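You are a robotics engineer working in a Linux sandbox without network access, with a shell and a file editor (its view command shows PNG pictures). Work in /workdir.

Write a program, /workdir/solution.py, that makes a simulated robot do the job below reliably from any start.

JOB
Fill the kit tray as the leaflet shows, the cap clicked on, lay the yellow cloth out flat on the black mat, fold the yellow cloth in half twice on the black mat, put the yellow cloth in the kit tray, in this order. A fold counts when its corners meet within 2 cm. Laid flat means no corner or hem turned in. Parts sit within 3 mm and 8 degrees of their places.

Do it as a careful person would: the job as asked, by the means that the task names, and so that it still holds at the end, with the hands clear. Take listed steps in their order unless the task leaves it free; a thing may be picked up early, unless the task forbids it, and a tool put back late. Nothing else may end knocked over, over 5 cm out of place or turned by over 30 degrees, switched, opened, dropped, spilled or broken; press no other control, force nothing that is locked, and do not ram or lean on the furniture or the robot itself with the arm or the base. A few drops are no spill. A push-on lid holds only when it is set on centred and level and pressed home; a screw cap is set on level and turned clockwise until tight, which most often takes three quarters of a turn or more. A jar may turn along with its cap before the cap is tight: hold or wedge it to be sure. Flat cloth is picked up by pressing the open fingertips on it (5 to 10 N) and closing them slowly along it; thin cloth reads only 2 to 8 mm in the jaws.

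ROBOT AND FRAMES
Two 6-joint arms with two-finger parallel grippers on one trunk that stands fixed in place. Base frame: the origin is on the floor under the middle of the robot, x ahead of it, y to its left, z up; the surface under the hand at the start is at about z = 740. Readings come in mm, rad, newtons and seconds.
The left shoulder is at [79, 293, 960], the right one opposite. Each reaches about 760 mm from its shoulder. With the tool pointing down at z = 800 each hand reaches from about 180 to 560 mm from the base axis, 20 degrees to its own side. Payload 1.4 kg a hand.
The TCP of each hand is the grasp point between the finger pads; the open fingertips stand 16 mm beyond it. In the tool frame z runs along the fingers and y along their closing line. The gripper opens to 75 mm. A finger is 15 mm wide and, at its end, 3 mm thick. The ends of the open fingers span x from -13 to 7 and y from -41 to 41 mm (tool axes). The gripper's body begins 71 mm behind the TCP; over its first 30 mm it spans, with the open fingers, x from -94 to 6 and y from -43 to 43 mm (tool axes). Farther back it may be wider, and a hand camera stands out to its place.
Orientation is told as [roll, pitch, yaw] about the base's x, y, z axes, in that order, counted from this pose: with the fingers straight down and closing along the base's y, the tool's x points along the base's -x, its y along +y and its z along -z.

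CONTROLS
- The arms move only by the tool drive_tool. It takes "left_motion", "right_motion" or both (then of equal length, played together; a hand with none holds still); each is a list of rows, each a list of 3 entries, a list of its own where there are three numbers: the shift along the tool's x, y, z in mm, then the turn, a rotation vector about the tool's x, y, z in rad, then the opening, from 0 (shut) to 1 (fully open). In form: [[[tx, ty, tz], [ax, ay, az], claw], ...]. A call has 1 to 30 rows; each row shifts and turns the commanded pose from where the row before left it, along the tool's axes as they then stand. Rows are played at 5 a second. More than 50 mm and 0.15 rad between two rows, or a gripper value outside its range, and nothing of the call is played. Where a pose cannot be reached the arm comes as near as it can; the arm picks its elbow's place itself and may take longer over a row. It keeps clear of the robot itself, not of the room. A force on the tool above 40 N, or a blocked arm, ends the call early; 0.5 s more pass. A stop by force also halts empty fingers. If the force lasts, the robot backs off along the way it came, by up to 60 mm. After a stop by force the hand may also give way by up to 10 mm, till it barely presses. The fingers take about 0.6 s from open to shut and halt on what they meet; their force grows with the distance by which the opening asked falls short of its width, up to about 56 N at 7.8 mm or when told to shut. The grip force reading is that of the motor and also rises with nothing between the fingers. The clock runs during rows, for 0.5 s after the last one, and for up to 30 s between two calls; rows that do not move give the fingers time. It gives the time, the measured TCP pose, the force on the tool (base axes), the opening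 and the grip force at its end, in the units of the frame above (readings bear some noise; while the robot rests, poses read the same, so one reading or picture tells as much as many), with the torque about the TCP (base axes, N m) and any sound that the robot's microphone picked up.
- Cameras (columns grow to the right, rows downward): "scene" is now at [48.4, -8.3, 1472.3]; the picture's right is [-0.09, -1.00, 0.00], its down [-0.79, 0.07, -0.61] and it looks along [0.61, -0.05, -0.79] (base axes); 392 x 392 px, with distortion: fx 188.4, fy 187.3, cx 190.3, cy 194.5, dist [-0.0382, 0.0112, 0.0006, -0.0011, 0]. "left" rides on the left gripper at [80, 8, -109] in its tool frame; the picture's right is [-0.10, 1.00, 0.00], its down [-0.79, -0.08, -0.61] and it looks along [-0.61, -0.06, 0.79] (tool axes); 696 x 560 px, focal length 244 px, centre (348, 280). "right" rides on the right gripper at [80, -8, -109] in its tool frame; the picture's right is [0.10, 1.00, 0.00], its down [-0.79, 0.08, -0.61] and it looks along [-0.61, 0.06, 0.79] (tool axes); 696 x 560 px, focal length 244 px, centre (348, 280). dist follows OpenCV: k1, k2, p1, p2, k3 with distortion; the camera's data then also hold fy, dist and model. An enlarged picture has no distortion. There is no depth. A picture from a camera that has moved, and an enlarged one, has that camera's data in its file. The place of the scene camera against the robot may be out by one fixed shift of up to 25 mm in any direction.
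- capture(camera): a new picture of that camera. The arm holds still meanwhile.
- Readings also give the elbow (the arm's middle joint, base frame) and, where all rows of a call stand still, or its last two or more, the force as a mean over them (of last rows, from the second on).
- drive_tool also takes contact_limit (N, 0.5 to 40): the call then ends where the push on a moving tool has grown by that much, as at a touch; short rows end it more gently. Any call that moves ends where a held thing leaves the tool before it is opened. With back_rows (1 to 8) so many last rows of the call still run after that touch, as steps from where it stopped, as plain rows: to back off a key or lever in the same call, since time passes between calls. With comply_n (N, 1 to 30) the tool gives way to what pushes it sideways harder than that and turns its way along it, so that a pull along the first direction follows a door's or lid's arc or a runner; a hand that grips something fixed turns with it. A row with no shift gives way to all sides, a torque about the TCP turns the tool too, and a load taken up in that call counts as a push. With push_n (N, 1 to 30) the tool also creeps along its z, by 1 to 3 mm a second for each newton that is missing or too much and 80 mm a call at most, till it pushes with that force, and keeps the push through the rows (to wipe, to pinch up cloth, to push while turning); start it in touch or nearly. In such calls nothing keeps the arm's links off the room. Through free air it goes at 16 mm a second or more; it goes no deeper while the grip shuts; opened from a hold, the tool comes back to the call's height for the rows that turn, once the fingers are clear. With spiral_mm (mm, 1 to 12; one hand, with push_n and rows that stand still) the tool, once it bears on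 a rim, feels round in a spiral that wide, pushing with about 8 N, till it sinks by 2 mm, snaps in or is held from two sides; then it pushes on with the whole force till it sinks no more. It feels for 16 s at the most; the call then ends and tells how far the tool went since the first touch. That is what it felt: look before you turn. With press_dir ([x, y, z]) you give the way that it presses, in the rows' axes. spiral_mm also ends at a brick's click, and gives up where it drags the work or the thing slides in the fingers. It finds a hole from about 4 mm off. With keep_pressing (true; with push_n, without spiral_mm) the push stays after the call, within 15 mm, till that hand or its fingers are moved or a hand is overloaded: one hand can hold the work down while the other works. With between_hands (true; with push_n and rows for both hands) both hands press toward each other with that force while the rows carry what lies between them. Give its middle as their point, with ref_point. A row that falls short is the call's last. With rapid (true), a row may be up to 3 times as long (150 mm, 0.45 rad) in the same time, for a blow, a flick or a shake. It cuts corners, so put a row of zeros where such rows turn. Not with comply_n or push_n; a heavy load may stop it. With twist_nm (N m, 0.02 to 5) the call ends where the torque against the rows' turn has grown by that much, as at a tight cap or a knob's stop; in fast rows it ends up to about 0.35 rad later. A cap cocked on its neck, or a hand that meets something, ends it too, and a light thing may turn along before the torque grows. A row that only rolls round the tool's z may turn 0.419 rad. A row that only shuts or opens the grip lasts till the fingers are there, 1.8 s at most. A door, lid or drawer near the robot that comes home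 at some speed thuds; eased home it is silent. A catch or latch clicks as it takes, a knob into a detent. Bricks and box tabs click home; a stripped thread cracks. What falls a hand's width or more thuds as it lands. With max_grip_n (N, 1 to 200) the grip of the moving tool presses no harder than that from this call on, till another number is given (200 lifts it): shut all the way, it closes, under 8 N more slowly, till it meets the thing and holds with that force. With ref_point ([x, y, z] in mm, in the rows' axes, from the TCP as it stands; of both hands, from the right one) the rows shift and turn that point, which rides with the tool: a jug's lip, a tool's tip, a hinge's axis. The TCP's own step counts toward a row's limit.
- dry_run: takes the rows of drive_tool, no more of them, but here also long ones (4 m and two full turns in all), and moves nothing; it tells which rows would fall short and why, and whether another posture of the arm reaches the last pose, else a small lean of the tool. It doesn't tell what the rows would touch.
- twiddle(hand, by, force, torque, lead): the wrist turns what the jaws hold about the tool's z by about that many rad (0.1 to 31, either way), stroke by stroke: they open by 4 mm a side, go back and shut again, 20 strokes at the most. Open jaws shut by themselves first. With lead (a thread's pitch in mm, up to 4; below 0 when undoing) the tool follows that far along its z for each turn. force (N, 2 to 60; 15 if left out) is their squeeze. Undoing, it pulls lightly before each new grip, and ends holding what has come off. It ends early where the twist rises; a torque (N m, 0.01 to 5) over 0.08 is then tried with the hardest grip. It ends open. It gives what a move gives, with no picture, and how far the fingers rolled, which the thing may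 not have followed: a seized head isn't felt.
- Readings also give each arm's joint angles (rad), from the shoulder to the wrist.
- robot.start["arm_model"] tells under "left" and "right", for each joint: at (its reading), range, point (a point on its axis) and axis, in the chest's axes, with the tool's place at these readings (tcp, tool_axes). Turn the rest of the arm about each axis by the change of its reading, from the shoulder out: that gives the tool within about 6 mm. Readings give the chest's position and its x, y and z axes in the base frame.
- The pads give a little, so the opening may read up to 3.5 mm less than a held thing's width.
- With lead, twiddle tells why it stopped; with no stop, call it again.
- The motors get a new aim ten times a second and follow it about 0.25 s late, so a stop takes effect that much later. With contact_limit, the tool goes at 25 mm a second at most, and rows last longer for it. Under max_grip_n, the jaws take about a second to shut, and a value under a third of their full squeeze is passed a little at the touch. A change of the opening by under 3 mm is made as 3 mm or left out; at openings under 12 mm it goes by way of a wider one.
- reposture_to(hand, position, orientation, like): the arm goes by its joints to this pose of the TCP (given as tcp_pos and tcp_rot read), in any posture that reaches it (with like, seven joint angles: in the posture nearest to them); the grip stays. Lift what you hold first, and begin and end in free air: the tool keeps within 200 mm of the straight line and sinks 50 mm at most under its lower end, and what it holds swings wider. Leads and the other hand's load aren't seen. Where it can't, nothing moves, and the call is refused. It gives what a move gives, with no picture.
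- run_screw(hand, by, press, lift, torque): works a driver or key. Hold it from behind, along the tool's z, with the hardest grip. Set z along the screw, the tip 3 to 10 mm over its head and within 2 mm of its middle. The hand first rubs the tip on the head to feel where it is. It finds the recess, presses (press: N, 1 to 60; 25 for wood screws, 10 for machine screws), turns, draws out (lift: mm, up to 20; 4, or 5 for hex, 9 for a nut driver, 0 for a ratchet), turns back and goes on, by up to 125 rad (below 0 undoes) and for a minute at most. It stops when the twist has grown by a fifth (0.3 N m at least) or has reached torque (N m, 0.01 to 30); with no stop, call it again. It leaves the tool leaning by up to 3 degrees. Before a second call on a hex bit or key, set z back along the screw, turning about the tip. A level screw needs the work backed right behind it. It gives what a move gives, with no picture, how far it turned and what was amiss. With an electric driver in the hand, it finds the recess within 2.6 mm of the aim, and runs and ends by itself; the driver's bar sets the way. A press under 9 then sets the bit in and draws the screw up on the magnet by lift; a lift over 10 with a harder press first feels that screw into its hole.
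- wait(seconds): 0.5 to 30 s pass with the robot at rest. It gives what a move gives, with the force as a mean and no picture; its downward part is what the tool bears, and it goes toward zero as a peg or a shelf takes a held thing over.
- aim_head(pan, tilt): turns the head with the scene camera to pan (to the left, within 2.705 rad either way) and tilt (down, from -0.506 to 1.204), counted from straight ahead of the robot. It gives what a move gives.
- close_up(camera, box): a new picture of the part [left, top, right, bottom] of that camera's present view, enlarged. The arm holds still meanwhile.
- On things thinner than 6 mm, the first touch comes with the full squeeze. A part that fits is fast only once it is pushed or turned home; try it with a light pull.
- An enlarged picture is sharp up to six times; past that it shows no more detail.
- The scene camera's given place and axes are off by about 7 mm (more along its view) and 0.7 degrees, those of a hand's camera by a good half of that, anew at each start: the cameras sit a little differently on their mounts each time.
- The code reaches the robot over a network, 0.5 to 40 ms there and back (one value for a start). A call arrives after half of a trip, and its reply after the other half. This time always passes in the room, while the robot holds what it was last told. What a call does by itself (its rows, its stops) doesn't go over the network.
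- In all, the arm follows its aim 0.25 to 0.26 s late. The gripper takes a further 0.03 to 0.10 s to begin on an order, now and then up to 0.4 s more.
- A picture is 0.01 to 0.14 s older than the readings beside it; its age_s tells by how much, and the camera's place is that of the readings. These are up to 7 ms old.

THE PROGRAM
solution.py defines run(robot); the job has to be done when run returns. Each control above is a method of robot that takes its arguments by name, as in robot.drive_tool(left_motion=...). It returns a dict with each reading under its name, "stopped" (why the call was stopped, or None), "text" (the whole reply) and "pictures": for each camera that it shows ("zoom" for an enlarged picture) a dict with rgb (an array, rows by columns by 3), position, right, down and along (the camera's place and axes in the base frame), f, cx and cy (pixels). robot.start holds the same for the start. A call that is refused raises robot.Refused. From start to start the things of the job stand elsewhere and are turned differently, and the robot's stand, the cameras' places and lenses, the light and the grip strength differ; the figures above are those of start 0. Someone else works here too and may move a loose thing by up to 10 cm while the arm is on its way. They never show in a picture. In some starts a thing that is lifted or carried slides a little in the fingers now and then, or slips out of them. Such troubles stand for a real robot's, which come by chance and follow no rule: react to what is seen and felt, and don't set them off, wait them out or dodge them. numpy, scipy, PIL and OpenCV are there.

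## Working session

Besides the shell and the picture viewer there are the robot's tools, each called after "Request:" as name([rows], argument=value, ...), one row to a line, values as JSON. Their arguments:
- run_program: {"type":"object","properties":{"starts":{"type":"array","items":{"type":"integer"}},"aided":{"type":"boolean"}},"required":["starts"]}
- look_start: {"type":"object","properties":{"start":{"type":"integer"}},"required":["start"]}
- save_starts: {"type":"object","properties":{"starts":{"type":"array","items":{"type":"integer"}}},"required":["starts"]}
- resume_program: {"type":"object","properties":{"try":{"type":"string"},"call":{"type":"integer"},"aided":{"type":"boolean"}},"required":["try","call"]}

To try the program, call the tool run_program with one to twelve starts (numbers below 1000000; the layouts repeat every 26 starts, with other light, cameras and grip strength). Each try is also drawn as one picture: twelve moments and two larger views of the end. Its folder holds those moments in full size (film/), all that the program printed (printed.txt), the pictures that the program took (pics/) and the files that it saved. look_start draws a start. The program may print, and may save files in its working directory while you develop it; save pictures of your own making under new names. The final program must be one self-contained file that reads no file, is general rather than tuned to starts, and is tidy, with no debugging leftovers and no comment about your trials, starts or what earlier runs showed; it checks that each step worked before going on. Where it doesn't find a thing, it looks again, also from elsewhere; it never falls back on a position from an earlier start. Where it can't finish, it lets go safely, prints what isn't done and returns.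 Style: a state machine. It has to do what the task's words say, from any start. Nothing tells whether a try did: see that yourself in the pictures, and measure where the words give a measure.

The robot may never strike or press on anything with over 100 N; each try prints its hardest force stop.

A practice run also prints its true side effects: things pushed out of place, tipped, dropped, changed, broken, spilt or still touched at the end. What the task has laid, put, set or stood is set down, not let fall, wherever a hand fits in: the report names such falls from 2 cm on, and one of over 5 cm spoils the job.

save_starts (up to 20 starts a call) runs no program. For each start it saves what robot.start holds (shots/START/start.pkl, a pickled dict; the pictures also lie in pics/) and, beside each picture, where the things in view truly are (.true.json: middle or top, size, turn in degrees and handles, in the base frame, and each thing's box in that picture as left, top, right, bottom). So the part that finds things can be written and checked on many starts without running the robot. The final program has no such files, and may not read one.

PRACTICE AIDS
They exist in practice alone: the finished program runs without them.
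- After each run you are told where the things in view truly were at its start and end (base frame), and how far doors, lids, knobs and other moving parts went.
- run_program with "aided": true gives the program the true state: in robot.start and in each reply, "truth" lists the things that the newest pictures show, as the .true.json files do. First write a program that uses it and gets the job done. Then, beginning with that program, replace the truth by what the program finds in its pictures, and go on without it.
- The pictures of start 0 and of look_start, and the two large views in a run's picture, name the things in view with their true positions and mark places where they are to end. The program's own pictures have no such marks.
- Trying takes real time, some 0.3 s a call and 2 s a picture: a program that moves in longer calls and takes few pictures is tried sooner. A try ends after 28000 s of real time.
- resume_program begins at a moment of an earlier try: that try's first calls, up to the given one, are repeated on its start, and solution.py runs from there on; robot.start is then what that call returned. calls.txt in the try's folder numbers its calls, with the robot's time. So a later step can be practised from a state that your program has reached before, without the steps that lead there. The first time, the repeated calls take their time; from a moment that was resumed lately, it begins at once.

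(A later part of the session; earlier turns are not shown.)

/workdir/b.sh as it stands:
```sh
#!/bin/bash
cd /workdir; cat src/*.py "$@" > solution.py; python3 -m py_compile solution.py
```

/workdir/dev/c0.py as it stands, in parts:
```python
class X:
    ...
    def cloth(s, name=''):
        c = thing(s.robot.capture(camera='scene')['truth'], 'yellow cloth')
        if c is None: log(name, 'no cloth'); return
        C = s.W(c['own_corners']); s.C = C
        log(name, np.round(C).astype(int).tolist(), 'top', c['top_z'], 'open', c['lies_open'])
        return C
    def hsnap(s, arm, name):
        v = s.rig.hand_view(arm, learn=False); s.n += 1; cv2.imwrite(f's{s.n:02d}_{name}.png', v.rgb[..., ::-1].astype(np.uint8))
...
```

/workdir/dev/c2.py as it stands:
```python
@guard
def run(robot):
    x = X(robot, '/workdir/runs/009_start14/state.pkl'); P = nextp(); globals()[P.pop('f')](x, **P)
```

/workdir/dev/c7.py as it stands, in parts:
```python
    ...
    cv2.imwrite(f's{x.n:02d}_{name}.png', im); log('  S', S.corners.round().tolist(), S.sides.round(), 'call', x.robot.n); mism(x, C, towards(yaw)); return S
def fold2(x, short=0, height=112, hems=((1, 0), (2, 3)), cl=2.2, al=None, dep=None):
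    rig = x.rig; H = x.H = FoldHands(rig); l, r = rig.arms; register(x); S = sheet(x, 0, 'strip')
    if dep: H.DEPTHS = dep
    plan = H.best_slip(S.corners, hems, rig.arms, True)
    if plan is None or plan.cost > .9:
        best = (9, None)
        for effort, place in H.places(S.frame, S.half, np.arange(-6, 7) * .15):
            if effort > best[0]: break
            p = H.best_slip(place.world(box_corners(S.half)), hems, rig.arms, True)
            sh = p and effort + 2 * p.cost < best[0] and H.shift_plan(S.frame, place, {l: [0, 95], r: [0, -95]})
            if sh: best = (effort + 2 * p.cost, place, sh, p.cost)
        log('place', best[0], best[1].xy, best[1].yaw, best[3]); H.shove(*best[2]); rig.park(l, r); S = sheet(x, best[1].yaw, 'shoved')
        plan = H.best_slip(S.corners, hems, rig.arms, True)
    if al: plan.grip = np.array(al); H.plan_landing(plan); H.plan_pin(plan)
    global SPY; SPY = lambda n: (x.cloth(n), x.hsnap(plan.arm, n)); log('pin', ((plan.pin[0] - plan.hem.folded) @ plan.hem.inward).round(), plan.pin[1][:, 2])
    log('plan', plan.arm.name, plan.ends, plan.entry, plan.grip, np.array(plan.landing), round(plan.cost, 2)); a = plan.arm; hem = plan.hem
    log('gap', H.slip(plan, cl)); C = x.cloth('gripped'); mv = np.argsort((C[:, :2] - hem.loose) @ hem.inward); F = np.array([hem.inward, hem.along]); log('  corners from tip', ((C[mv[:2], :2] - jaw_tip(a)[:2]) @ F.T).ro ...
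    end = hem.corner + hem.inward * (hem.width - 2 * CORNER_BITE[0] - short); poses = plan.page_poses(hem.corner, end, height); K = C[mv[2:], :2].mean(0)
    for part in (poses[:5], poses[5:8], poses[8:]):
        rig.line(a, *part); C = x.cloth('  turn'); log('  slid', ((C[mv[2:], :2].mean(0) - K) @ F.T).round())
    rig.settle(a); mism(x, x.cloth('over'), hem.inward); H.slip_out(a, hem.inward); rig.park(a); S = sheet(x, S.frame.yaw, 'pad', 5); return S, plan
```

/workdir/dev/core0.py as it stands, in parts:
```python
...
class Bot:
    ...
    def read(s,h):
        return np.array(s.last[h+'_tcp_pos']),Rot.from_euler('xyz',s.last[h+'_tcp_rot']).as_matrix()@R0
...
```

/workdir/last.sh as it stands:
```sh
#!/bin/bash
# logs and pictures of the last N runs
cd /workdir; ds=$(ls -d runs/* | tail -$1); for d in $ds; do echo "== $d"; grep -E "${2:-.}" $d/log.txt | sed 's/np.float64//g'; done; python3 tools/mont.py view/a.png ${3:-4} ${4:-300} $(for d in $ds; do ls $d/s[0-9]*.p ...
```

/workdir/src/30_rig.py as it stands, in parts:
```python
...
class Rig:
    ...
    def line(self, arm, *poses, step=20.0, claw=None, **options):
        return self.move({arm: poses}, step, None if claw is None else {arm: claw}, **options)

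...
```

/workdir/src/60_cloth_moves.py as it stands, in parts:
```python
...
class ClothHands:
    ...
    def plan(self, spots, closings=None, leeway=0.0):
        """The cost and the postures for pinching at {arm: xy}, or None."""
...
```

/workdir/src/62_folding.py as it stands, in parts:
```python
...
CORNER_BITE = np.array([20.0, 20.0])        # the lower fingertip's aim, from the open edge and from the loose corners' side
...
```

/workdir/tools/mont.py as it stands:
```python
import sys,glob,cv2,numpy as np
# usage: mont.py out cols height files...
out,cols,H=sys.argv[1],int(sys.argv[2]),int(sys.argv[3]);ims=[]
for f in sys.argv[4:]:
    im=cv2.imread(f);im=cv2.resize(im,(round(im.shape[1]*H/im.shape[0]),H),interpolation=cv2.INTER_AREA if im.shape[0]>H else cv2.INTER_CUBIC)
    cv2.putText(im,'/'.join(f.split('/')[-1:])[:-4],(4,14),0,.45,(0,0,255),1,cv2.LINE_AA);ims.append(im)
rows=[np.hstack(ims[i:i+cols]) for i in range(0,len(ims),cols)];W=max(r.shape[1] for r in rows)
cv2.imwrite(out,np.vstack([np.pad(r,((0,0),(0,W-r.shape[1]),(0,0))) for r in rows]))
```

```bash
cd /workdir; cat src/20_arm.py | sed -n 1,266p; cat dev/c4.py; grep -n "def withdraw" -A14 dev/c5.py; grep -n "def corner_pinch" -A22 dev/c5.py | tail -24; grep -n "def lay4" -A32 dev/c5.py
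```

```text
# ---------------------------------------------------------------- one arm

class Arm:
    """An arm's kinematics, with the errors of its readings as they are learnt from pictures."""

    # Joint offsets, give of the joints under the hand's weight, the arm's mount, the camera's mount.
    USUAL = np.r_[np.zeros(6), 0, 0.02, 0.03, 0.11, 0.11, 0, np.zeros(12)]
    SPREAD = np.r_[0.015, 0.015, 0.025, 0.05, 0.03, 0.07, 1e-4, 0.015, 0.02, 0.04, 0.05, 0.03,
                   20, 20, 8, 0.015, 0.02, 0.02, 5, 4, 5, 0.008, 0.008, 0.008]
    PLAY = np.r_[[0.8] * 3, [0.002] * 3]
    STIFFNESS = np.array([80, 80, 80, 20, 20, 20]) * 1000.0
    # Balls (x, y, z, radius in the tool's axes) that cover the hand behind its fingertips, and its camera.
    HAND = np.array([[-20, -20, -45, 26], [-20, 20, -45, 26], [-18, -24, -88, 30], [-18, 24, -88, 30],
                     [-68, -24, -88, 30], [-68, 24, -88, 30], [-44, 0, -130, 38], [-44, 0, -170, 38], [-44, 0, -225, 40],
                     [10, 0, -135, 16], [45, 0, -125, 16], [86, 0, -116, 26]], float)

    def __init__(self, name, start):
        model = start["arm_model"][name]
        self.name, self.side = name, 1 if name == "left" else -1
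        self.joints = [i for i, axis in enumerate(model["axis"]) if any(axis)]
        chest = np.array(start["chest position"], float)
        self.axis = unit(np.array(model["axis"])[self.joints])
        self.point = np.array(model["point"])[self.joints] + chest
        self.home = np.array(model["at"])[self.joints]
        self.limits = np.array(model["range"])[self.joints]
        self.rest = (np.array(model["tcp"]) + chest, Rotation.from_matrix(np.array(model["tool_axes"]).T).as_matrix())
        self.base = self.point[0, :2]
        self.measure_links()
        self.error = self.USUAL.copy()
        self.doubt = np.diag(self.SPREAD ** 2)
        self.sightings, self.tip_rays = [], None
        self.q = self.home.copy()
        self.update(start)
        view = View(start["pictures"][name])
        position, axes = self.reading
        self.mount = (axes.T @ (view.position - position), axes.T @ view.axes)
        self.friction = np.array([3.0, 11.0, 7.0, 5.0, 6.0, 4.0]) / 1000
        self.claw = self.gap / FULL_GAP
        self.rest_here()

    def rest_here(self):
        """Go on from where the hand is; the robot's own commanded pose is then known only roughly."""
        self.aim, self.lead = self.q.copy(), np.zeros(6)
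        self.command, self.in_step = self.reading, False

    def row_to(self, q, claw):
        """The next row for drive_tool; it leads each moving joint by as much as its friction holds it back."""
        moved = q - self.aim
        self.lead = self.lead + np.minimum(np.abs(moved) / 0.004, 1) * (self.friction * np.sign(moved) - self.lead)
        self.aim, self.claw = q, float(np.clip(claw, 0, 1))
        step = twist_between(self.command, self.chain(np.clip(q + self.lead, *self.limits.T))[:2])
        step = step / max(1, norm(step[:3]) / 48, norm(step[3:]) / 0.145)
        axes, self.command = self.command[1], shifted(self.command, step)
        return [(step[:3] @ axes).tolist(), (step[3:] @ axes).tolist(), self.claw]

    def give(self, q, force):
        """How far the joints' aims must lie beyond a touch at q for the hand to push with this force."""
        position, _, axes, points = self.true_chain(q)
        return np.cross(axes, position - points) @ force / self.STIFFNESS

    def measure_links(self):
        position, tool = self.rest
        wrist = self.point[5] + self.axis[5] * ((self.point[4] - self.point[5]) @ self.axis[5])
        self.wrist = (wrist - position) @ tool
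        self.lengths = norm(np.diff(np.vstack([self.point[1:4], wrist]), axis=0))
        self.home_angles = self.link_angles(position, tool)[0]
        nudged = [self.link_angles(*self.chain(q)[:2])[0] for q in self.home + 0.05 * np.eye(6)]
        self.senses = np.sign(np.diag(wrap(nudged - self.home_angles)))

    def update(self, reply):
        name = self.name
        axes = Rotation.from_euler("xyz", reply[name + "_tcp_rot"]).as_matrix() @ TOOL_DOWN
        self.reading = (np.array(reply[name + "_tcp_pos"], float), axes)
        self.q = self.solve(self.reading, np.array(reply[name + "_joint angles"])[self.joints], self.chain)[0]
        self.gap = float(reply[name + "_finger_gap"])
        self.force = np.array(reply[name + "_contact_force"], float)

    def chain(self, q):
        """TCP, tool axes, joint axes and joint points as the robot itself reckons them."""
        turn, shift = np.eye(3), np.zeros(3)
        axes, points = np.empty((6, 3)), np.empty((6, 3))
        for i, angle in enumerate(q - self.home):
            axes[i], points[i] = turn @ self.axis[i], turn @ self.point[i] + shift
            turn = turn @ rot(self.axis[i] * angle)
            shift = points[i] - turn @ self.point[i]
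        return turn @ self.rest[0] + shift, turn @ self.rest[1], axes, points

    def levers(self, q):
        position, tool, axes, points = self.chain(q)
        arms = (position + tool @ [-25, 0, -130] - points) / 1000
        return axes[:, 1] * arms[:, 0] - axes[:, 0] * arms[:, 1]

    def true_chain(self, q):
        """The same in the world, where they truly are."""
        e = self.error
        position, tool, axes, points = self.chain(q + e[:6] + e[6:12] * self.levers(q))
        turn, pivot = rot(e[15:18]), self.point[0]
        return (turn @ (position - pivot) + pivot + e[12:15], turn @ tool, axes @ turn.T,
                (points - pivot) @ turn.T + pivot + e[12:15])

    def solve(self, pose, q, chain):
        """Joint angles near q for a pose, and whether they reach it."""
        weight = np.array([1, 1, 1, 200, 200, 200.0])
        for _ in range(25):
            position, tool, axes, points = chain(q)
            miss = twist_between((position, tool), pose) * weight
            if np.abs(miss).max() < 0.05:
                return q, True
            slope = np.vstack([np.cross(axes, position - points).T, axes.T]) * weight[:, None]
            step = np.linalg.solve(slope.T @ slope + 20 * np.eye(6), slope.T @ miss)
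            moved = np.clip(q + step / max(1, np.abs(step).max() / 0.5), *self.limits.T)
            if np.abs(moved - q).max() < 2e-4:
                return moved, np.abs(miss).max() < 0.3
            q = moved
        return q, False

    def link_angles(self, position, tool):
        """The angles that the links make for any number of poses, and whether the arm is long enough."""
        wrist = position + tool @ self.wrist - self.point[0]
        azimuth = np.arctan2(wrist[..., 1], wrist[..., 0])
        out = np.stack([np.cos(azimuth), np.sin(azimuth), 0 * azimuth], -1)
        across = np.cross(UP, out)
        fingers = tool[..., 2]
        bend = np.sum(fingers * across, -1)
        hand = unit(fingers - bend[..., None] * across)
        hinge = np.cross(across, hand)
        upper, fore, palm = self.lengths
        span = wrist - palm * hand + self.point[0] - self.point[1, 2] * UP
        span = np.sum((span - np.r_[self.base, 0]) * out, -1) - norm(self.point[1, :2] - self.base), span[..., 2]
        cosine = (span[0] ** 2 + span[1] ** 2 - upper ** 2 - fore ** 2) / (2 * upper * fore)
        elbow = np.arccos(np.clip(cosine, -1, 1))
        shoulder = np.arctan2(*span) - np.arctan2(fore * np.sin(elbow), upper + fore * np.cos(elbow))
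        pitch = np.arctan2(np.sum(hand * out, -1), hand[..., 2]) - shoulder - elbow
        roll = np.arctan2(-np.sum(hinge * tool[..., 1], -1), np.sum(hinge * tool[..., 0], -1))
        return np.stack([azimuth, shoulder, elbow, pitch, np.arcsin(np.clip(bend, -1, 1)), roll], -1), np.abs(cosine) < 1

    def rough_joints(self, position, tool):
        """Joint readings, to a degree or so, for any number of true poses, and the room that they leave."""
        turn = rot(self.error[15:18])
        position = (position - self.point[0] - self.error[12:15]) @ turn + self.point[0]
        angles, within = self.link_angles(position, turn.T @ tool)
        q = self.home + self.senses * wrap(angles - self.home_angles) - self.error[:6]
        return q, np.where(within, self.room(q), -1.0)

    def reach(self, pose, margin=0.06):
        """Joint readings that truly give this pose with room to spare, or None."""
        q, room = self.rough_joints(*pose)
        if room < margin - 0.1:
            return None
        q, reached = self.solve(pose, np.clip(q, *self.limits.T), self.true_chain)
        return q if reached and self.room(q) >= margin else None

    def room(self, q):
        """How far the joints are from their ends, and the elbow from being stretched."""
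        ends = np.minimum(q - self.limits[:, 0], self.limits[:, 1] - q)
        return np.minimum(ends.min(-1), q[..., 2] - 0.3)

    @property
    def pose(self):
        return self.true_chain(self.q)[:2]

    @property
    def goal(self):
        """Where the hand was last sent."""
        return self.true_chain(self.aim)[:2]

    @property
    def camera_mount(self):
        return shifted(self.mount, self.error[18:])

    def camera(self, pose):
        position, axes = self.camera_mount
        return pose[0] + pose[1] @ position, pose[1] @ axes

    def joints_in(self, view):
        """The joint readings at which a picture of this hand's camera was taken."""
        axes = view.axes @ self.mount[1].T
        return self.solve((view.position - axes @ self.mount[0], axes), self.q, self.chain)[0]

    def camera_slope(self, q):
        """The camera's pose, and how it changes with each of the errors."""
        position, tool, axes, points = self.true_chain(q)
        camera = self.camera((position, tool))
        joints = np.vstack([np.cross(axes, camera[0] - points).T, axes.T])
        base = np.eye(6)
        base[:3, 3:] = np.cross(np.eye(3), camera[0] - points[0]).T
        return camera, np.hstack([joints, joints * self.levers(q), base, np.kron(np.eye(2), tool)])

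    def slack(self, q):
        """About how far, as an angle, the camera may be from where it is reckoned."""
        slope = self.camera_slope(q)[1]
        spread = np.sqrt(np.diag(slope @ self.doubt @ slope.T) + self.PLAY ** 2)
        return max(norm(spread[:3]) / 300, norm(spread[3:]))

    def learn(self, q, camera, information):
        play = np.diag(self.PLAY ** 2)
        self.sightings.append((q, camera, np.linalg.solve(np.eye(6) + information @ play, information)))
        self.refit()

    def refit(self):
        for _ in range(3):
            normal = np.diag(self.SPREAD ** -2.0)
            pull = normal @ (self.USUAL - self.error)
            for q, camera, information in self.sightings:
                reckoned, slope = self.camera_slope(q)
                miss = twist_between(reckoned, camera)
                weighted = slope.T @ information / (1 + miss @ information @ miss / 30)
                normal, pull = normal + weighted @ slope, pull + weighted @ miss
            if self.tip_rays is not None:
                miss = self.tip_misfit(self.error[18:])
                slope = np.zeros((len(miss), len(self.error)))
                slope[:, 18:] = np.array([(self.tip_misfit(self.error[18:] + d) - miss) / 1e-4
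                                          for d in np.eye(6) * 1e-4]).T
                normal, pull = normal + slope.T @ slope, pull - slope.T @ miss
            self.doubt = np.linalg.inv(normal)
            self.error = self.error + self.doubt @ pull

    def tip_directions(self, twist):
        """Where the open fingertips' near corners lie for a camera that sits off its mount by twist."""
        position, axes = shifted(self.mount, twist)
        local = (np.array([[6.0, -38.7, TIP], [6.0, 38.7, TIP]]) - position) @ axes
        return local[:, :2] / local[:, 2:]

    def tip_misfit(self, twist):
        return (self.tip_directions(twist) - self.tip_rays).ravel() / 0.001

    def fingers(self, gap):
        """Corner points, in the tool's axes, of the two fingers and of the gripper's body."""
        finger = np.array([[6, 0, TIP], [6, 3, TIP], [-13, 0, TIP], [-13, 3, TIP],
                           [8, 0, -62], [8, 20, -62], [-50, 0, -62], [-50, 20, -62]]) + [0, gap / 2, 0]
        body = np.array(list(itertools.product([8, -94], [-58, 58], [-62, -135])), float)
        return finger, finger * [1, -1, 1], body

    def outline(self, pose, gap=FULL_GAP):
        """Points on the fingers, the gripper's body and the camera, in the world."""
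        camera = self.mount[0] + np.array(list(itertools.product([-22, 22], repeat=3)))
        return pose[0] + np.vstack(self.fingers(gap) + (camera,)) @ pose[1].T

    def hulls(self):
        """Point sets whose convex hulls cover the whole arm as it stands."""
        position, tool, _, points = self.true_chain(self.q)
        cube = np.array(list(itertools.product([-1, 1], repeat=3)), float)
        hulls = [position + part @ tool.T for part in self.fingers(self.gap)]
        mount = position + tool @ [-10, 0, -125]
        links = [(points[0], points[1], 50), (points[1], points[2], 42), (points[2], points[3], 50),
                 (points[3], points[4], 42), (points[4], position + tool @ [-44, 0, -100], 32),
                 (mount, position + tool @ self.mount[0], 20)]
        return hulls + [np.vstack([a + cube * size, b + cube * size]) for a, b, size in links]

    def hand_balls(self, gap):
        """Like HAND, with the fingers as they stand at this gap."""
        finger = np.array([[-3, 1.5, 8, 11], [-9, 4, -14, 15], [-20, 9, -45, 25]]) + [0, gap / 2, 0, 0]
        return np.vstack([finger, finger * [1, -1, 1, 1], self.HAND[2:]])

    def balls(self, q, gap=None):
        """Centres and radii of balls that cover the arm; they fit the fingers closely if their gap is given."""
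        position, tool, _, points = self.true_chain(q)
        links = np.vstack([np.linspace(points[1], points[2], 5), np.linspace(points[2], points[3], 7)[1:], points[4]])
        hand = np.vstack([self.HAND, [0, 0, 0, 25]]) if gap is None else self.hand_balls(gap)
        return (np.vstack([links, position + hand[:, :3] @ tool.T]), np.r_[np.full(len(links) - 1, 42.0), 50, hand[:, 3]])


def ball_gap(first, second):
    return (norm(first[0][:, None] - second[0]) - first[1][:, None] - second[1]).min()

class Y(X):
    def __init__(s, robot):
        robot = Spy(robot); s.robot = robot; s.rig = rig = Rig(robot); s.H = ClothHands(rig); s.n = 0
        rig.park(*rig.arms); rig.locate_mat(); s.views = []
        for arm in rig.arms:
            rig.locate_fingers(arm); s.views += rig.calibrate(arm); rig.park(arm)
        s.T = robot.capture(camera='scene')['truth']; s.W = truth_frame(rig, s.T)
def clear_parts(x):
    rig = x.rig; M = rig.mat; l, r = rig.arms
    spots = {r: [M.world([f, k]) for k in (-340, -270) for f in (60, -20, -100)], l: [M.world([f, k]) for k in (330, 260) for f in (170, 90)]}
    P = [(n, h) for n, h in (('swab tube', 45), ('dust brush', 40), ('screen spray', 45), ('spray cap', 21)) if thing(x.T, n)]
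    for name, h in sorted(P, key=lambda p: M.local(x.W(thing(x.T, p[0])['centre']))[0]):
        t = thing(x.robot.capture(camera='scene')['truth'], name) or thing(x.T, name); p = x.W(t['centre'])[:2]
        for a, tilt in itertools.product((r, l), np.arange(0, 1.0, .1)):
            R = hand_axes(heading(p - a.base), tilt)
            to = [k for k, s in enumerate(spots[a]) for R2 in [hand_axes(heading(s - a.base), tilt)] if all(rig.allows(a, at(s, k), R2) for k in (h, 130))]
            if to and all(rig.allows(a, at(p, k), R) for k in (h, 130)): break
        else: log('left standing', name); continue
        to = spots[a].pop(to[0]); rig.park(rig.other(a))
        rig.swing({a: a.reach((at(p, 130), R))}, claws={a: .8}); rig.line(a, (at(p, h + 25), R), (at(p, h), R))
        rig.grip({a: 0}, 6, max_grip_n=15); rig.line(a, (at(p, 130), R))
        R = hand_axes(heading(to - a.base), tilt); rig.swing({a: a.reach((at(to, 130), R))}); rig.line(a, (at(to, h + 15), R)); rig.line(a, (at(to, h + 4 * (a is l)), R), step=5); rig.grip({a: .6}, 4, max_grip_n=200); rig.line(a, (at(to, 130), R))
    rig.park(l, r)
def can(x, arm, tip):
    try: x.H.carry_axes(arm, tip, 0., np.eye(3)); return True
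    except Trouble: return False
def lay(x, width, shift, height=300):
    rig = x.rig; l, r = rig.arms; H = x.H; M = rig.mat
    line = H.tip(l)[:2] - H.tip(r)[:2]; turn = wrap(M.yaw + np.pi / 2 - heading(line))
    P = lambda f, h: {a: at(M.world([f, shift + a.side * width / 2]), h) for a in (l, r)}
    path = lambda *ps: {a: [p[a] for p in ps] for a in (l, r)}
    start = next(f for f in range(210, -100, -10) if all(can(x, a, p) for a, p in P(f, height).items()))
    end = next(f for f in range(-115, 0, 5) if all(can(x, a, p) for a, p in P(f, 5).items()))
    H.carry({a: [H.tip(a) + UP * 50, P(min(start, 60), height)[a], P(start, height)[a]] for a in (l, r)}, turn); log('  up', start, end, l.gap, r.gap); x.cloth('  hang')
    H.carry(path(P(start - 15, 250), P(end + 50, 30), P(end, 5)))
    H.let_go(l, r); rig.park(l, r)
def drag(x, arm, xy):
    rig = x.rig; H = x.H; M = rig.mat
    two(x, *((xy, None) if arm is rig.left else (None, xy)))
    if not H.holds(arm): H.let_go(arm); rig.park(arm); return
    far = next(k for k in range(-240, 100, 10) if can(x, arm, at(M.world([0, k * arm.side]), 340)))
    P = lambda k, h: at(M.world([0, k * arm.side]), h)
    H.carry({arm: [H.tip(arm) + UP * 80, at(H.tip(arm) * .7 + .3 * P(0, 0), 280), P(max(far, 0), 340), P(far, 340)]}); log('  far', far); x.cloth('  hang')
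    H.carry({arm: [P(far + 20, 300), P(far + 310, 30), P(max(far + 350, 170), 6)]})
    H.let_go(arm); rig.park(arm)
def choose(x, o, cs, trail):
    rig = x.rig; l, r = rig.arms; best = []; reach = (o @ trail).max()
    for a, b in itertools.permutations(cs, 2):
        d = b.xy - a.xy; e = unit(d); n = left_of(e); side = (o - a.xy) @ n
        if not 140 < norm(d) < 262 or side.min() < -45: continue
        score = .4 * (a.trueness + b.trueness) + min(norm(d), 248) / 100 + side.min() / 60 + sum(np.exp(((c.xy @ trail) - reach) / 70) for c in (a, b)) * .5
        best.append((score, a, b))
    for score, a, b in sorted(best, key=lambda t: -t[0]):
        pa, pb = a.xy + a.inward * 25, b.xy + b.inward * 25
        for pa, pb in sorted(((pa, pb), (pb, pa)), key=lambda p: -p[0][1]):
            if x.H.plan({l: pa, r: pb}): log('pair', round(score, 2), a.xy, b.xy, norm(a.xy - b.xy).round()); return pa, pb
def flatten(x):
    rig = x.rig; l, r = rig.arms; H = x.H; M = rig.mat
    shift = np.clip(M.local([M.xy[0], 0])[1] * .2, -25, 25)
    o, cs, C = look(x, 'start', at(M.world([[-200, 100], [-200, 480], [150, 100], [150, 480]])))
    c = max((c for c in cs if M.local(c.xy)[0] < 5 and H.plan({l: c.xy + c.inward * 25})), key=lambda c: c.trueness)
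    drag(x, l, c.xy + c.inward * 25); trail = -M.axes[1]
    for k in range(6):
        o, cs, C = look(x, 'op%d' % k)
        if area(o) > 60500: return C
        pair = choose(x, o, cs, trail)
        if pair is None:
            c = max(cs, key=lambda c: c.xy @ trail); arm = min(rig.arms, key=lambda a: norm(a.base - c.xy)); drag(x, arm, c.xy + c.inward * 25); trail = -M.axes[1] * arm.side; continue
        pa, pb = pair; two(x, pa, pb)
        if not H.holds(l, r): H.let_go(l, r); rig.park(l, r); continue
        lay(x, norm(pa - pb) - 15, shift); trail = M.axes[0]
    else: look(x, 'end')
def run(robot):
    t = time.time(); x = Y(robot); clear_parts(x); save_state(x.rig, 'state.pkl'); log('cleared at call', x.robot.n, time.time() - t)
    flatten(x); log(time.time() - t)
149:def withdraw(x, *arms):
150-    rig = x.rig; rig.grip(dict.fromkeys(arms, .25), 3)
151-    rig.move({a: [(a.goal[0] - a.goal[1][:, 2] * 30, a.goal[1]), (a.goal[0] - a.goal[1][:, 2] * 30 + UP * 50, a.goal[1])] for a in arms}, step=10); rig.park(*arms)
152-def fold2(x, C, a, back=58, opening=56, push=8, sense=1):
153-    rig = x.rig; H = x.H; M = rig.mat
154-    order = np.argsort(M.local(C)[:, 1]); e = unit(C[order[2:], :2].mean(0) - C[order[:2], :2].mean(0)); p = C[:, :2].mean(0) + left_of(e) * back
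155-    plan = H.plan({a: p}, {a: e}); H.approach({a: p}, plan[1], opening); H.pinch({a: p}, opening, push); log('pinch', a.gap, H.yaw[a])
156-    P = lambda k, h: at(p + e * k * sense, h)
157-    H.carry({a: [P(0, 135), P(-100, 135)]}); x.cloth('  hang'); x.hsnap(a, 'hang')
158-    H.carry({a: [P(-80, 100), P(20, 30), P(65, 8)]}, trail=-e * sense); x.cloth('  laid'); x.hsnap(a, 'laid'); log(a.goal[1][:, 2])
159-    withdraw(x, a)
160-def fold2(x, C, a, back=58, opening=56, push=8, sense=1):
161-    rig = x.rig; H = x.H; M = rig.mat
162-    order = np.argsort(M.local(C)[:, 1]); e = unit(C[order[2:], :2].mean(0) - C[order[:2], :2].mean(0)); p = C[:, :2].mean(0) + left_of(e) * back
163-    plan = H.plan({a: p}, {a: e}); H.approach({a: p}, plan[1], opening); H.pinch({a: p}, opening, push); log('pinch', a.gap, H.yaw[a], a.goal[1][:, 2])
--
141:def corner_pinch(x, A, B, centre, opening=42):
142-    rig = x.rig; l, r = rig.arms; H = x.H; e = unit(A[:2] - B[:2]); n = left_of(e); n = n * np.sign(n @ (centre - A[:2]))
143-    inward = {l: -e, r: e}; spots = {a: c[:2] + inward[a] * (9 + opening / 2) + n * 9 for a, c in ((l, A), (r, B))}
144-    plan = H.plan(spots, inward); log('plan', plan and (round(plan[0], 2), np.array([w[1] for w in plan[1].values()])))
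145-    H.approach(spots, plan[1], opening)
146-    ok = H.take(l, spots[l], unit(e - n), opening); log('  l', ok, l.gap, (H.tip(l)[:2] - spots[l]).round())
147-    if not ok: return
148-    ok = H.take(r, spots[r] + e * 15, unit(-e - n), opening, l); log('  r', ok, r.gap, (H.tip(r)[:2] - spots[r]).round(), 'span', norm(H.tip(l) - H.tip(r)).round(), list(H.bite.values())); return ok
149-def withdraw(x, *arms):
150-    rig = x.rig; rig.grip(dict.fromkeys(arms, .25), 3)
151-    rig.move({a: [(a.goal[0] - a.goal[1][:, 2] * 30, a.goal[1]), (a.goal[0] - a.goal[1][:, 2] * 30 + UP * 50, a.goal[1])] for a in arms}, step=10); rig.park(*arms)
152-def fold2(x, C, a, back=58, opening=56, push=8, sense=1):
153-    rig = x.rig; H = x.H; M = rig.mat
154-    order = np.argsort(M.local(C)[:, 1]); e = unit(C[order[2:], :2].mean(0) - C[order[:2], :2].mean(0)); p = C[:, :2].mean(0) + left_of(e) * back
155-    plan = H.plan({a: p}, {a: e}); H.approach({a: p}, plan[1], opening); H.pinch({a: p}, opening, push); log('pinch', a.gap, H.yaw[a])
156-    P = lambda k, h: at(p + e * k * sense, h)
157-    H.carry({a: [P(0, 135), P(-100, 135)]}); x.cloth('  hang'); x.hsnap(a, 'hang')
158-    H.carry({a: [P(-80, 100), P(20, 30), P(65, 8)]}, trail=-e * sense); x.cloth('  laid'); x.hsnap(a, 'laid'); log(a.goal[1][:, 2])
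159-    withdraw(x, a)
160-def fold2(x, C, a, back=58, opening=56, push=8, sense=1):
161-    rig = x.rig; H = x.H; M = rig.mat
162-    order = np.argsort(M.local(C)[:, 1]); e = unit(C[order[2:], :2].mean(0) - C[order[:2], :2].mean(0)); p = C[:, :2].mean(0) + left_of(e) * back
163-    plan = H.plan({a: p}, {a: e}); H.approach({a: p}, plan[1], opening); H.pinch({a: p}, opening, push); log('pinch', a.gap, H.yaw[a], a.goal[1][:, 2])
116:def lay4(x, width, sense, shift=0, height=300, opening=42, stop=115, shaking=None):
117-    rig = x.rig; l, r = rig.arms; H = x.H; M = rig.mat
118-    line = H.tip(l)[:2] - H.tip(r)[:2]; turn = wrap(M.yaw + np.pi / 2 - heading(line))
119-    P = lambda f, h: {a: at(M.world([f * sense, shift + a.side * width / 2]), h) for a in (l, r)}
120-    path = lambda *ps: {a: [p[a] for p in ps] for a in (l, r)}
121-    start = next(f for f in range(-220, 100, 10) if min(p[0] for p in P(f, 0).values()) > 225 and all(can2(x, P(f, h), turn) for h in (height, height - 80)))
122-    H.carry({a: [H.tip(a) + UP * 50, P(0, height)[a]] for a in (l, r)}, turn); x.cloth('  hang')
123-    if shaking is not None:
124-        for d in shaking: shake(x, np.array(d, float)); x.cloth('  shaken')
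125-    H.carry(path(P(start, height), P(start + 10, 240), P(stop - 50, 40), P(stop, 15)), level=True); log('start', start); x.cloth('  laid')
126-    H.spread({a: M.axes[1] * a.side for a in (l, r)}, opening); rig.park(l, r)
127-def fold1(x, C, opening=44, end=0):
128-    rig = x.rig; l, r = rig.arms; H = x.H; M = rig.mat
129-    L = M.local(C); near = np.argsort(L[:, 0])[:2]; order = np.argsort(L[:, 1]); ml, mr = C[order[2:], :2].mean(0), C[order[:2], :2].mean(0); e = unit(ml - mr); n = -left_of(e)
130-    spots = {l: ml - e * 12, r: mr + e * 12}
131-    plan = H.plan(spots, {l: n, r: n}); log('plan', plan and (round(plan[0], 2), np.array([w[1] for w in plan[1].values()])))
132-    H.approach(spots, plan[1], opening); ok = H.pinch(spots, opening); log('pinch', ok, l.gap, r.gap)
133-    if not ok: return
134-    width = norm(spots[l] - spots[r]) - 2; turn = wrap(M.yaw + np.pi / 2 - heading(e))
135-    P = lambda f, h: {a: at(M.world([f, a.side * width / 2]), h) for a in (l, r)}
136-    path = lambda *ps: {a: [p[a] for p in ps] for a in (l, r)}
137-    H.carry({a: [H.tip(a) + UP * 130, P(end + 170, 140)[a]] for a in (l, r)}, turn); x.cloth('  hang'); x.hsnap(l, 'hang')
138-    H.carry(path(P(end + 150, 105), P(end + 50, 30), P(end, 6)), trail=M.axes[0]); x.cloth('  laid'); log([a.goal[1].round(2) for a in (l, r)]); x.hsnap(l, 'laid')
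139-    rig.grip({l: .2, r: .2}, 3)
140-    rig.move({a: [(a.goal[0] - a.goal[1][:, 2] * 25, a.goal[1]), (a.goal[0] - a.goal[1][:, 2] * 25 + UP * 50, a.goal[1])] for a in (l, r)}, step=10); rig.park(l, r)
141-def corner_pinch(x, A, B, centre, opening=42):
142-    rig = x.rig; l, r = rig.arms; H = x.H; e = unit(A[:2] - B[:2]); n = left_of(e); n = n * np.sign(n @ (centre - A[:2]))
143-    inward = {l: -e, r: e}; spots = {a: c[:2] + inward[a] * (9 + opening / 2) + n * 9 for a, c in ((l, A), (r, B))}
144-    plan = H.plan(spots, inward); log('plan', plan and (round(plan[0], 2), np.array([w[1] for w in plan[1].values()])))
145-    H.approach(spots, plan[1], opening)
146-    ok = H.take(l, spots[l], unit(e - n), opening); log('  l', ok, l.gap, (H.tip(l)[:2] - spots[l]).round())
147-    if not ok: return
148-    ok = H.take(r, spots[r] + e * 15, unit(-e - n), opening, l); log('  r', ok, r.gap, (H.tip(r)[:2] - spots[r]).round(), 'span', norm(H.tip(l) - H.tip(r)).round(), list(H.bite.values())); return ok
```

```bash
cd /workdir; cat runs/103_start14/log.txt | cut -c1-200; ls runs/103_start14; tail -3 runs/103_start14/calls.txt; python3 tools/mont.py view/a.png 3 420 runs/103_start14/s0*.png; cat off/base.py; cat bd.sh
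```

```text
PARAMS f='fold2', hems=((2,3),)
strip [[471, -238, 753], [463, -236, 749], [474, 13, 741], [464, 11, 754]] top 754.0 open 0.51
  S [[476.0, 19.0], [353.0, 17.0], [348.0, -235.0], [475.0, -242.0]] [123. 252. 127. 260.] call 3
   rel [(3, -126, 13), (-5, -124, 9), (6, 126, 1), (-4, 124, 14)] near [ 9.  9. 17. 17.] max 251.0
pin 65.0 [ 0.1  -0.56 -0.83]
plan right (2, 3) [0.7 0.9] [0.7 0.9] [0.8 0.1] 0.13
in [[471, -237, 753], [463, -235, 750], [474, 13, 741], [464, 11, 754]] top 759.0 open 0.5
slid [[472, -232, 762], [465, -229, 759], [474, 13, 741], [464, 11, 754]] top 768.0 open 0.49
gap 2.9
gripped [[463, -236, 757], [460, -234, 756], [474, 13, 741], [464, 11, 754]] top 772.0 open 0.49
  corners from tip [[-16.0, 8.0], [-14.0, 5.0]] tip off [1.63 0.24]
  turn [[460, -111, 870], [459, -112, 870], [474, 12, 741], [465, 9, 755]] top 870.0 open 0.3
  slid [-1.  1.]
  turn [[462, -11, 826], [463, -11, 827], [472, 18, 741], [463, 13, 755]] top 829.0 open 0.26
  slid [ 3. -2.]
  turn [[463, 17, 761], [465, 18, 763], [472, 18, 741], [462, 11, 754]] top 787.0 open 0.26
  slid [ 2. -2.]
over [[463, 17, 761], [465, 18, 763], [472, 18, 741], [462, 11, 754]] top 787.0 open 0.26
   rel [(1, 3, 21), (2, 1, 23), (2, -6, 1), (-5, 3, 14)] near [ 3.  3. 18.  9.] max 23.0
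pad [[464, 20, 762], [469, 16, 756], [472, 19, 741], [462, 14, 754]] top 770.0 open 0.27
  S [[477.0, 23.0], [343.0, -1.0], [371.0, -124.0], [497.0, -105.0]] [136. 125. 127. 130.] call 48
   rel [(-3, 3, 22), (2, -1, 16), (5, 2, 1), (-5, -3, 14)] near [ 9.  8. 16.  8.] max 22.0
calls.txt
film
film.png
log.txt
pics
printed.txt
s01_strip.png
s02_in.png
s03_slid.png
s04_pad.png
solution.py
spy.txt
429 711.4 s drive_tool
430 711.4 s close_up
431 711.5 s capture
import glob, pickle, json, sys
for f in sorted(glob.glob('/workdir/src/*.py')): exec(compile(open(f).read(), f, 'exec'))
exec(open('/workdir/dev/dbg.py').read())
class Fake:
    def __init__(s, n): s.start = pickle.load(open(f'/workdir/shots/{n}/start.pkl', 'rb'))
def truth_of(n):
    d = json.load(open(f'/workdir/shots/{n}/pics/000_scene.true.json')); return d if isinstance(d, list) else d.get('things', d)
def off_rig(n):
    rig = Rig(Fake(n)); T = truth_of(n); m = [t for t in T if t['name'] == 'black mat'][0]
    rig.mat = Frame(m['top'][:2], np.radians(m['yaw'] + 90)); return rig, T
LAYOUTS = [0, 1, 4, 7, 8, 15, 17, 20, 23, 3, 13, 16, 24]
#!/bin/bash
cd /workdir; ./b.sh dev/dbg.py dev/c0.py dev/c3.py dev/c4.py dev/c5.py dev/c6.py dev/c7.py dev/c2.py
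```

View /workdir/view/a.png

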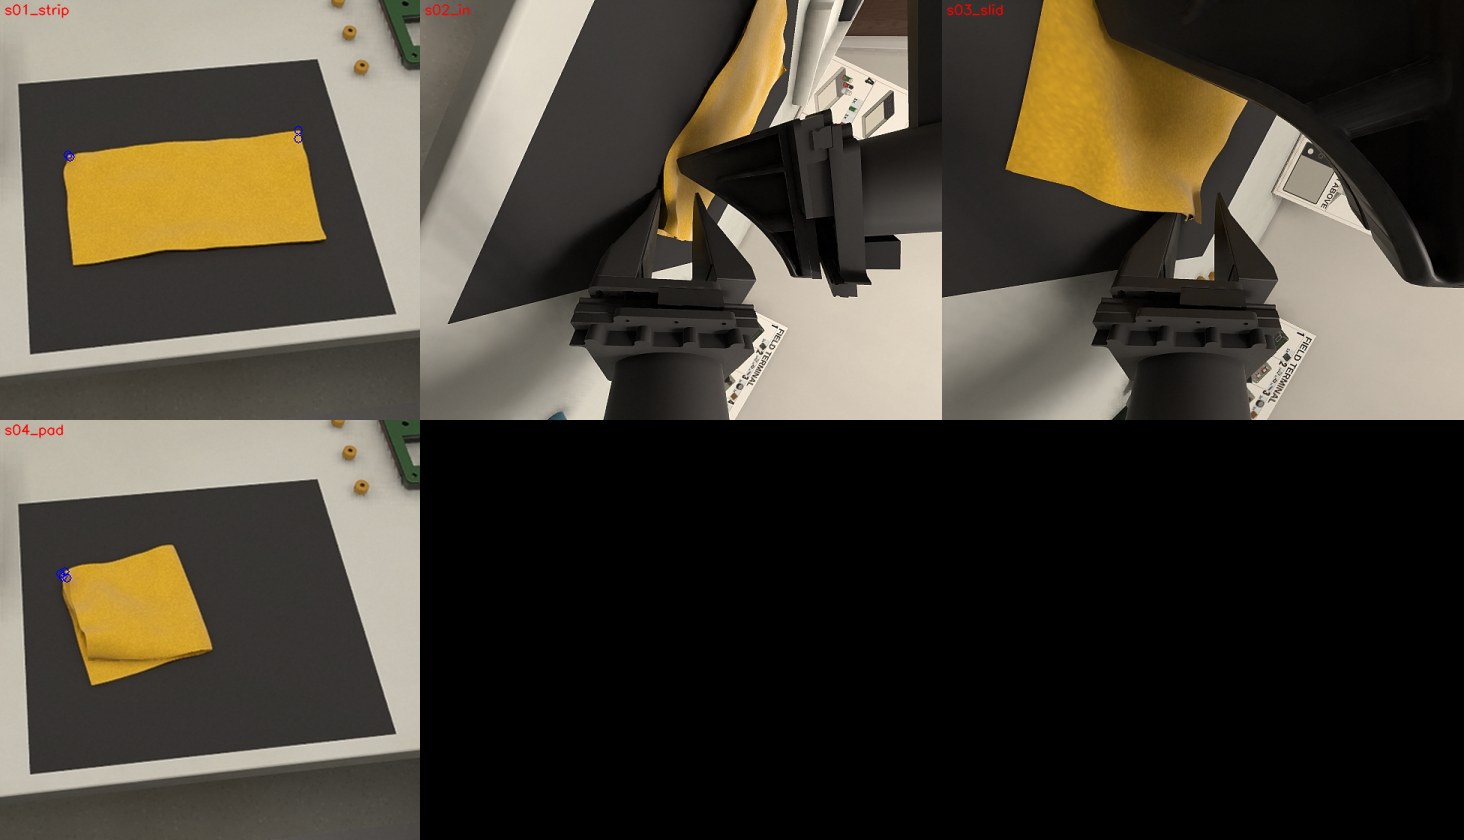

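```bash
cd /workdir; python3 - <<'E'
import re
p='dev/c7.py'; s=open(p).read()
s=s.replace("cl=2.2, al=None, dep=None):\n","cl=2.2, al=None, dep=None, bite=20, over=0):\n    CORNER_BITE[1] = bite\n")
s=s.replace("SPY = lambda n: (x.cloth(n), x.hsnap(plan.arm, n))","SPY = lambda n: None")
s=s.replace("rig.line(a, *part); C = x.cloth('  turn')","rig.line(a, *part); x.hsnap(a, 't'); C = x.cloth('  turn')")
open(p,'w').write(s)
E
cat > dev/queue.txt <<'E'
f='fold2', hems=((2,3),), bite=40
f='fold2', hems=((2,3),), bite=58
E
./bd.sh
```

```text
(no output)
```

Request:
resume_program(try="runs/050_start14", call=383, aided=true)

```text
start 14: the program ran to its end; ended at 711 s after 47 calls; force stops 0; side effects: none; picture: runs/105_start14/film.png
truly, at the start (base frame, mm): screen spray middle [640.0, -219.0, 784.0], turned -47.0 degrees; dust brush middle [585.0, -173.0, 776.0], turned 101.0 degrees; swab tube middle [591.0, -88.0, 773.0], turned 122.0 degrees; spray cap middle [489.0, -113.0, 753.0], turned 57.0 degrees; yellow cloth middle [362.0, 198.0, 759.0], its own corners [[320.0, 298.0, 741.0], [368.0, 220.0, 741.0], [449.0, 172.0, 757.0], [278.0, 156.0, 741.0]], 30% lying open; black mat top [422.0, -135.0, 740.0], turned -90.0 degrees; kit tray top [545.0, 154.0, 744.0], turned -90.0 degrees; kit tray middle [545.0, 185.0, 755.0], turned -90.0 degrees; thumb nut middle [555.0, -355.0, 745.0], turned -90.0 degrees; thumb nut middle [607.0, -355.0, 745.0], turned -90.0 degrees; face plate middle [635.0, -470.0, 755.0], turned -90.0 degrees; panel rest middle [635.0, -470.0, 746.0], turned -90.0 degrees
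truly, at the end (base frame, mm): screen spray middle [370.0, -478.0, 784.0], turned -85.0 degrees; dust brush middle [298.0, -479.0, 776.0], turned 49.0 degrees; swab tube middle [359.0, -549.0, 773.0], turned 61.0 degrees; spray cap middle [300.0, -551.0, 753.0], turned -3.0 degrees; yellow cloth middle [419.0, -68.0, 746.0], its own corners [[467.0, 4.0, 747.0], [469.0, -4.0, 748.0], [478.0, -14.0, 741.0], [476.0, -10.0, 748.0]], 26% lying open; black mat top [422.0, -135.0, 740.0], turned -90.0 degrees; kit tray top [553.0, 162.0, 744.0], turned -89.0 degrees
```

Request:
resume_program(try="runs/050_start14", call=383, aided=true)

```text
start 14: the program ran to its end; ended at 709 s after 46 calls; force stops 0; side effects: none; picture: runs/106_start14/film.png
truly, at the start (base frame, mm): screen spray middle [640.0, -219.0, 784.0], turned -47.0 degrees; dust brush middle [585.0, -173.0, 776.0], turned 101.0 degrees; swab tube middle [591.0, -88.0, 773.0], turned 122.0 degrees; spray cap middle [489.0, -113.0, 753.0], turned 57.0 degrees; yellow cloth middle [362.0, 198.0, 759.0], its own corners [[320.0, 298.0, 741.0], [368.0, 220.0, 741.0], [449.0, 172.0, 757.0], [278.0, 156.0, 741.0]], 30% lying open; black mat top [422.0, -135.0, 740.0], turned -90.0 degrees; kit tray top [545.0, 154.0, 744.0], turned -90.0 degrees; kit tray middle [545.0, 185.0, 755.0], turned -90.0 degrees; thumb nut middle [555.0, -355.0, 745.0], turned -90.0 degrees; thumb nut middle [607.0, -355.0, 745.0], turned -90.0 degrees; face plate middle [635.0, -470.0, 755.0], turned -90.0 degrees; panel rest middle [635.0, -470.0, 746.0], turned -90.0 degrees
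truly, at the end (base frame, mm): screen spray middle [370.0, -478.0, 784.0], turned -85.0 degrees; dust brush middle [298.0, -479.0, 776.0], turned 49.0 degrees; swab tube middle [359.0, -549.0, 773.0], turned 61.0 degrees; spray cap middle [300.0, -551.0, 753.0], turned -3.0 degrees; yellow cloth middle [416.0, -63.0, 745.0], its own corners [[459.0, 18.0, 741.0], [466.0, 1.0, 745.0], [478.0, -19.0, 741.0], [471.0, -22.0, 754.0]], 28% lying open; black mat top [422.0, -135.0, 740.0], turned -90.0 degrees; kit tray top [553.0, 162.0, 744.0], turned -89.0 degrees
```

```bash
cd /workdir; ./last.sh 2 "gap|from tip|rel|CRASH|plan" 5 300
```

```text
== runs/105_start14
   rel [(3, -126, 13), (-5, -124, 9), (6, 126, 1), (-4, 124, 14)] near [ 9.  9. 17. 17.] max 251.0
plan right (2, 3) [0.7 0.9] [0.7 0.9] [0.8 0. ] 0.05
gap 3.1
  corners from tip [[-16.0, 29.0], [-15.0, 26.0]] tip off [1.03 1.02]
   rel [(9, 7, 10), (-1, 4, 11), (-7, -7, 1), (-2, -5, 2)] near [10. 10.  5.  5.] max 22.0
   rel [(-6, 10, 7), (-4, 2, 8), (6, -8, 1), (4, -4, 8)] near [8. 8. 8. 8.] max 22.0
== runs/106_start14
   rel [(3, -126, 13), (-5, -124, 9), (6, 126, 1), (-4, 124, 14)] near [ 9.  9. 17. 17.] max 251.0
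plan right (2, 3) [0.7 0.9] [0.7 0.9] [0.8 0. ] 0.05
gap 2.6
  corners from tip [[-20.0, 48.0], [-18.0, 41.0]] tip off [ 1.61 -0.99]
   rel [(23, 12, 3), (5, 2, 7), (-12, -11, 1), (-16, -3, 14)] near [21. 21. 16. 16.] max 44.0
   rel [(-10, 23, 1), (-3, 6, 5), (10, -13, 1), (3, -16, 14)] near [19. 19. 15. 15.] max 44.0
```

View /workdir/view/a.png

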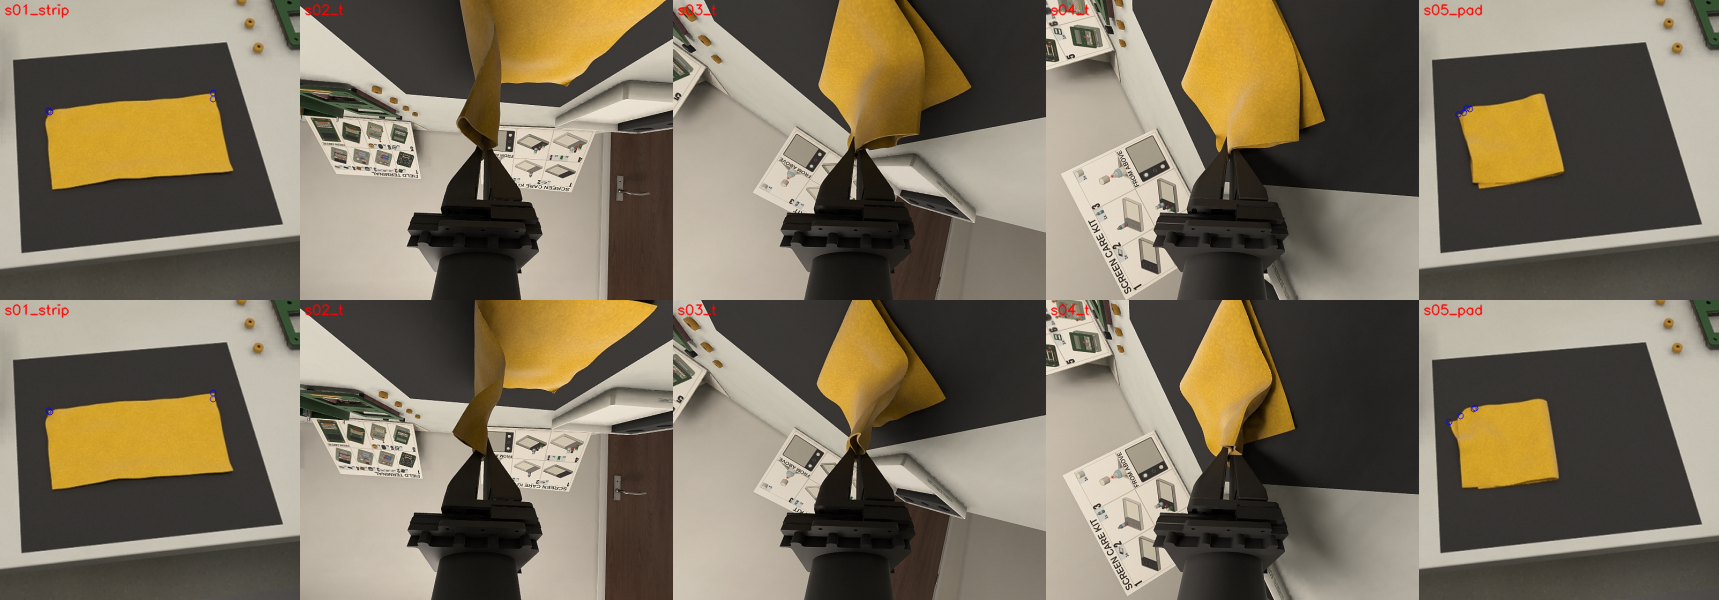

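```bash
cd /workdir; grep -E "turn|slid|gripped" runs/105_start14/log.txt runs/106_start14/log.txt -h | cut -c1-120
```

```text
gripped [[465, -236, 754], [462, -235, 751], [474, 13, 741], [464, 11, 754]] top 772.0 open 0.49
  turn [[462, -103, 872], [461, -106, 867], [475, 9, 741], [465, 6, 754]] top 872.0 open 0.28
  slid [-4.  1.]
  turn [[461, 1, 819], [461, -4, 816], [475, 9, 741], [466, 6, 754]] top 831.0 open 0.24
  slid [-4.  2.]
  turn [[463, 25, 751], [465, 15, 752], [476, 9, 741], [474, 14, 742]] top 784.0 open 0.25
  slid [-0.  6.]
gripped [[464, -240, 753], [457, -238, 749], [474, 13, 741], [464, 10, 755]] top 769.0 open 0.49
  turn [[465, -114, 873], [459, -118, 868], [477, 3, 741], [468, -1, 755]] top 873.0 open 0.28
  slid [-10.   4.]
  turn [[462, 13, 816], [462, 0, 817], [477, 3, 741], [468, -1, 755]] top 834.0 open 0.23
  slid [-10.   4.]
  turn [[453, 40, 743], [463, 22, 747], [476, 4, 741], [468, 0, 754]] top 795.0 open 0.25
  slid [-9.  3.]
```

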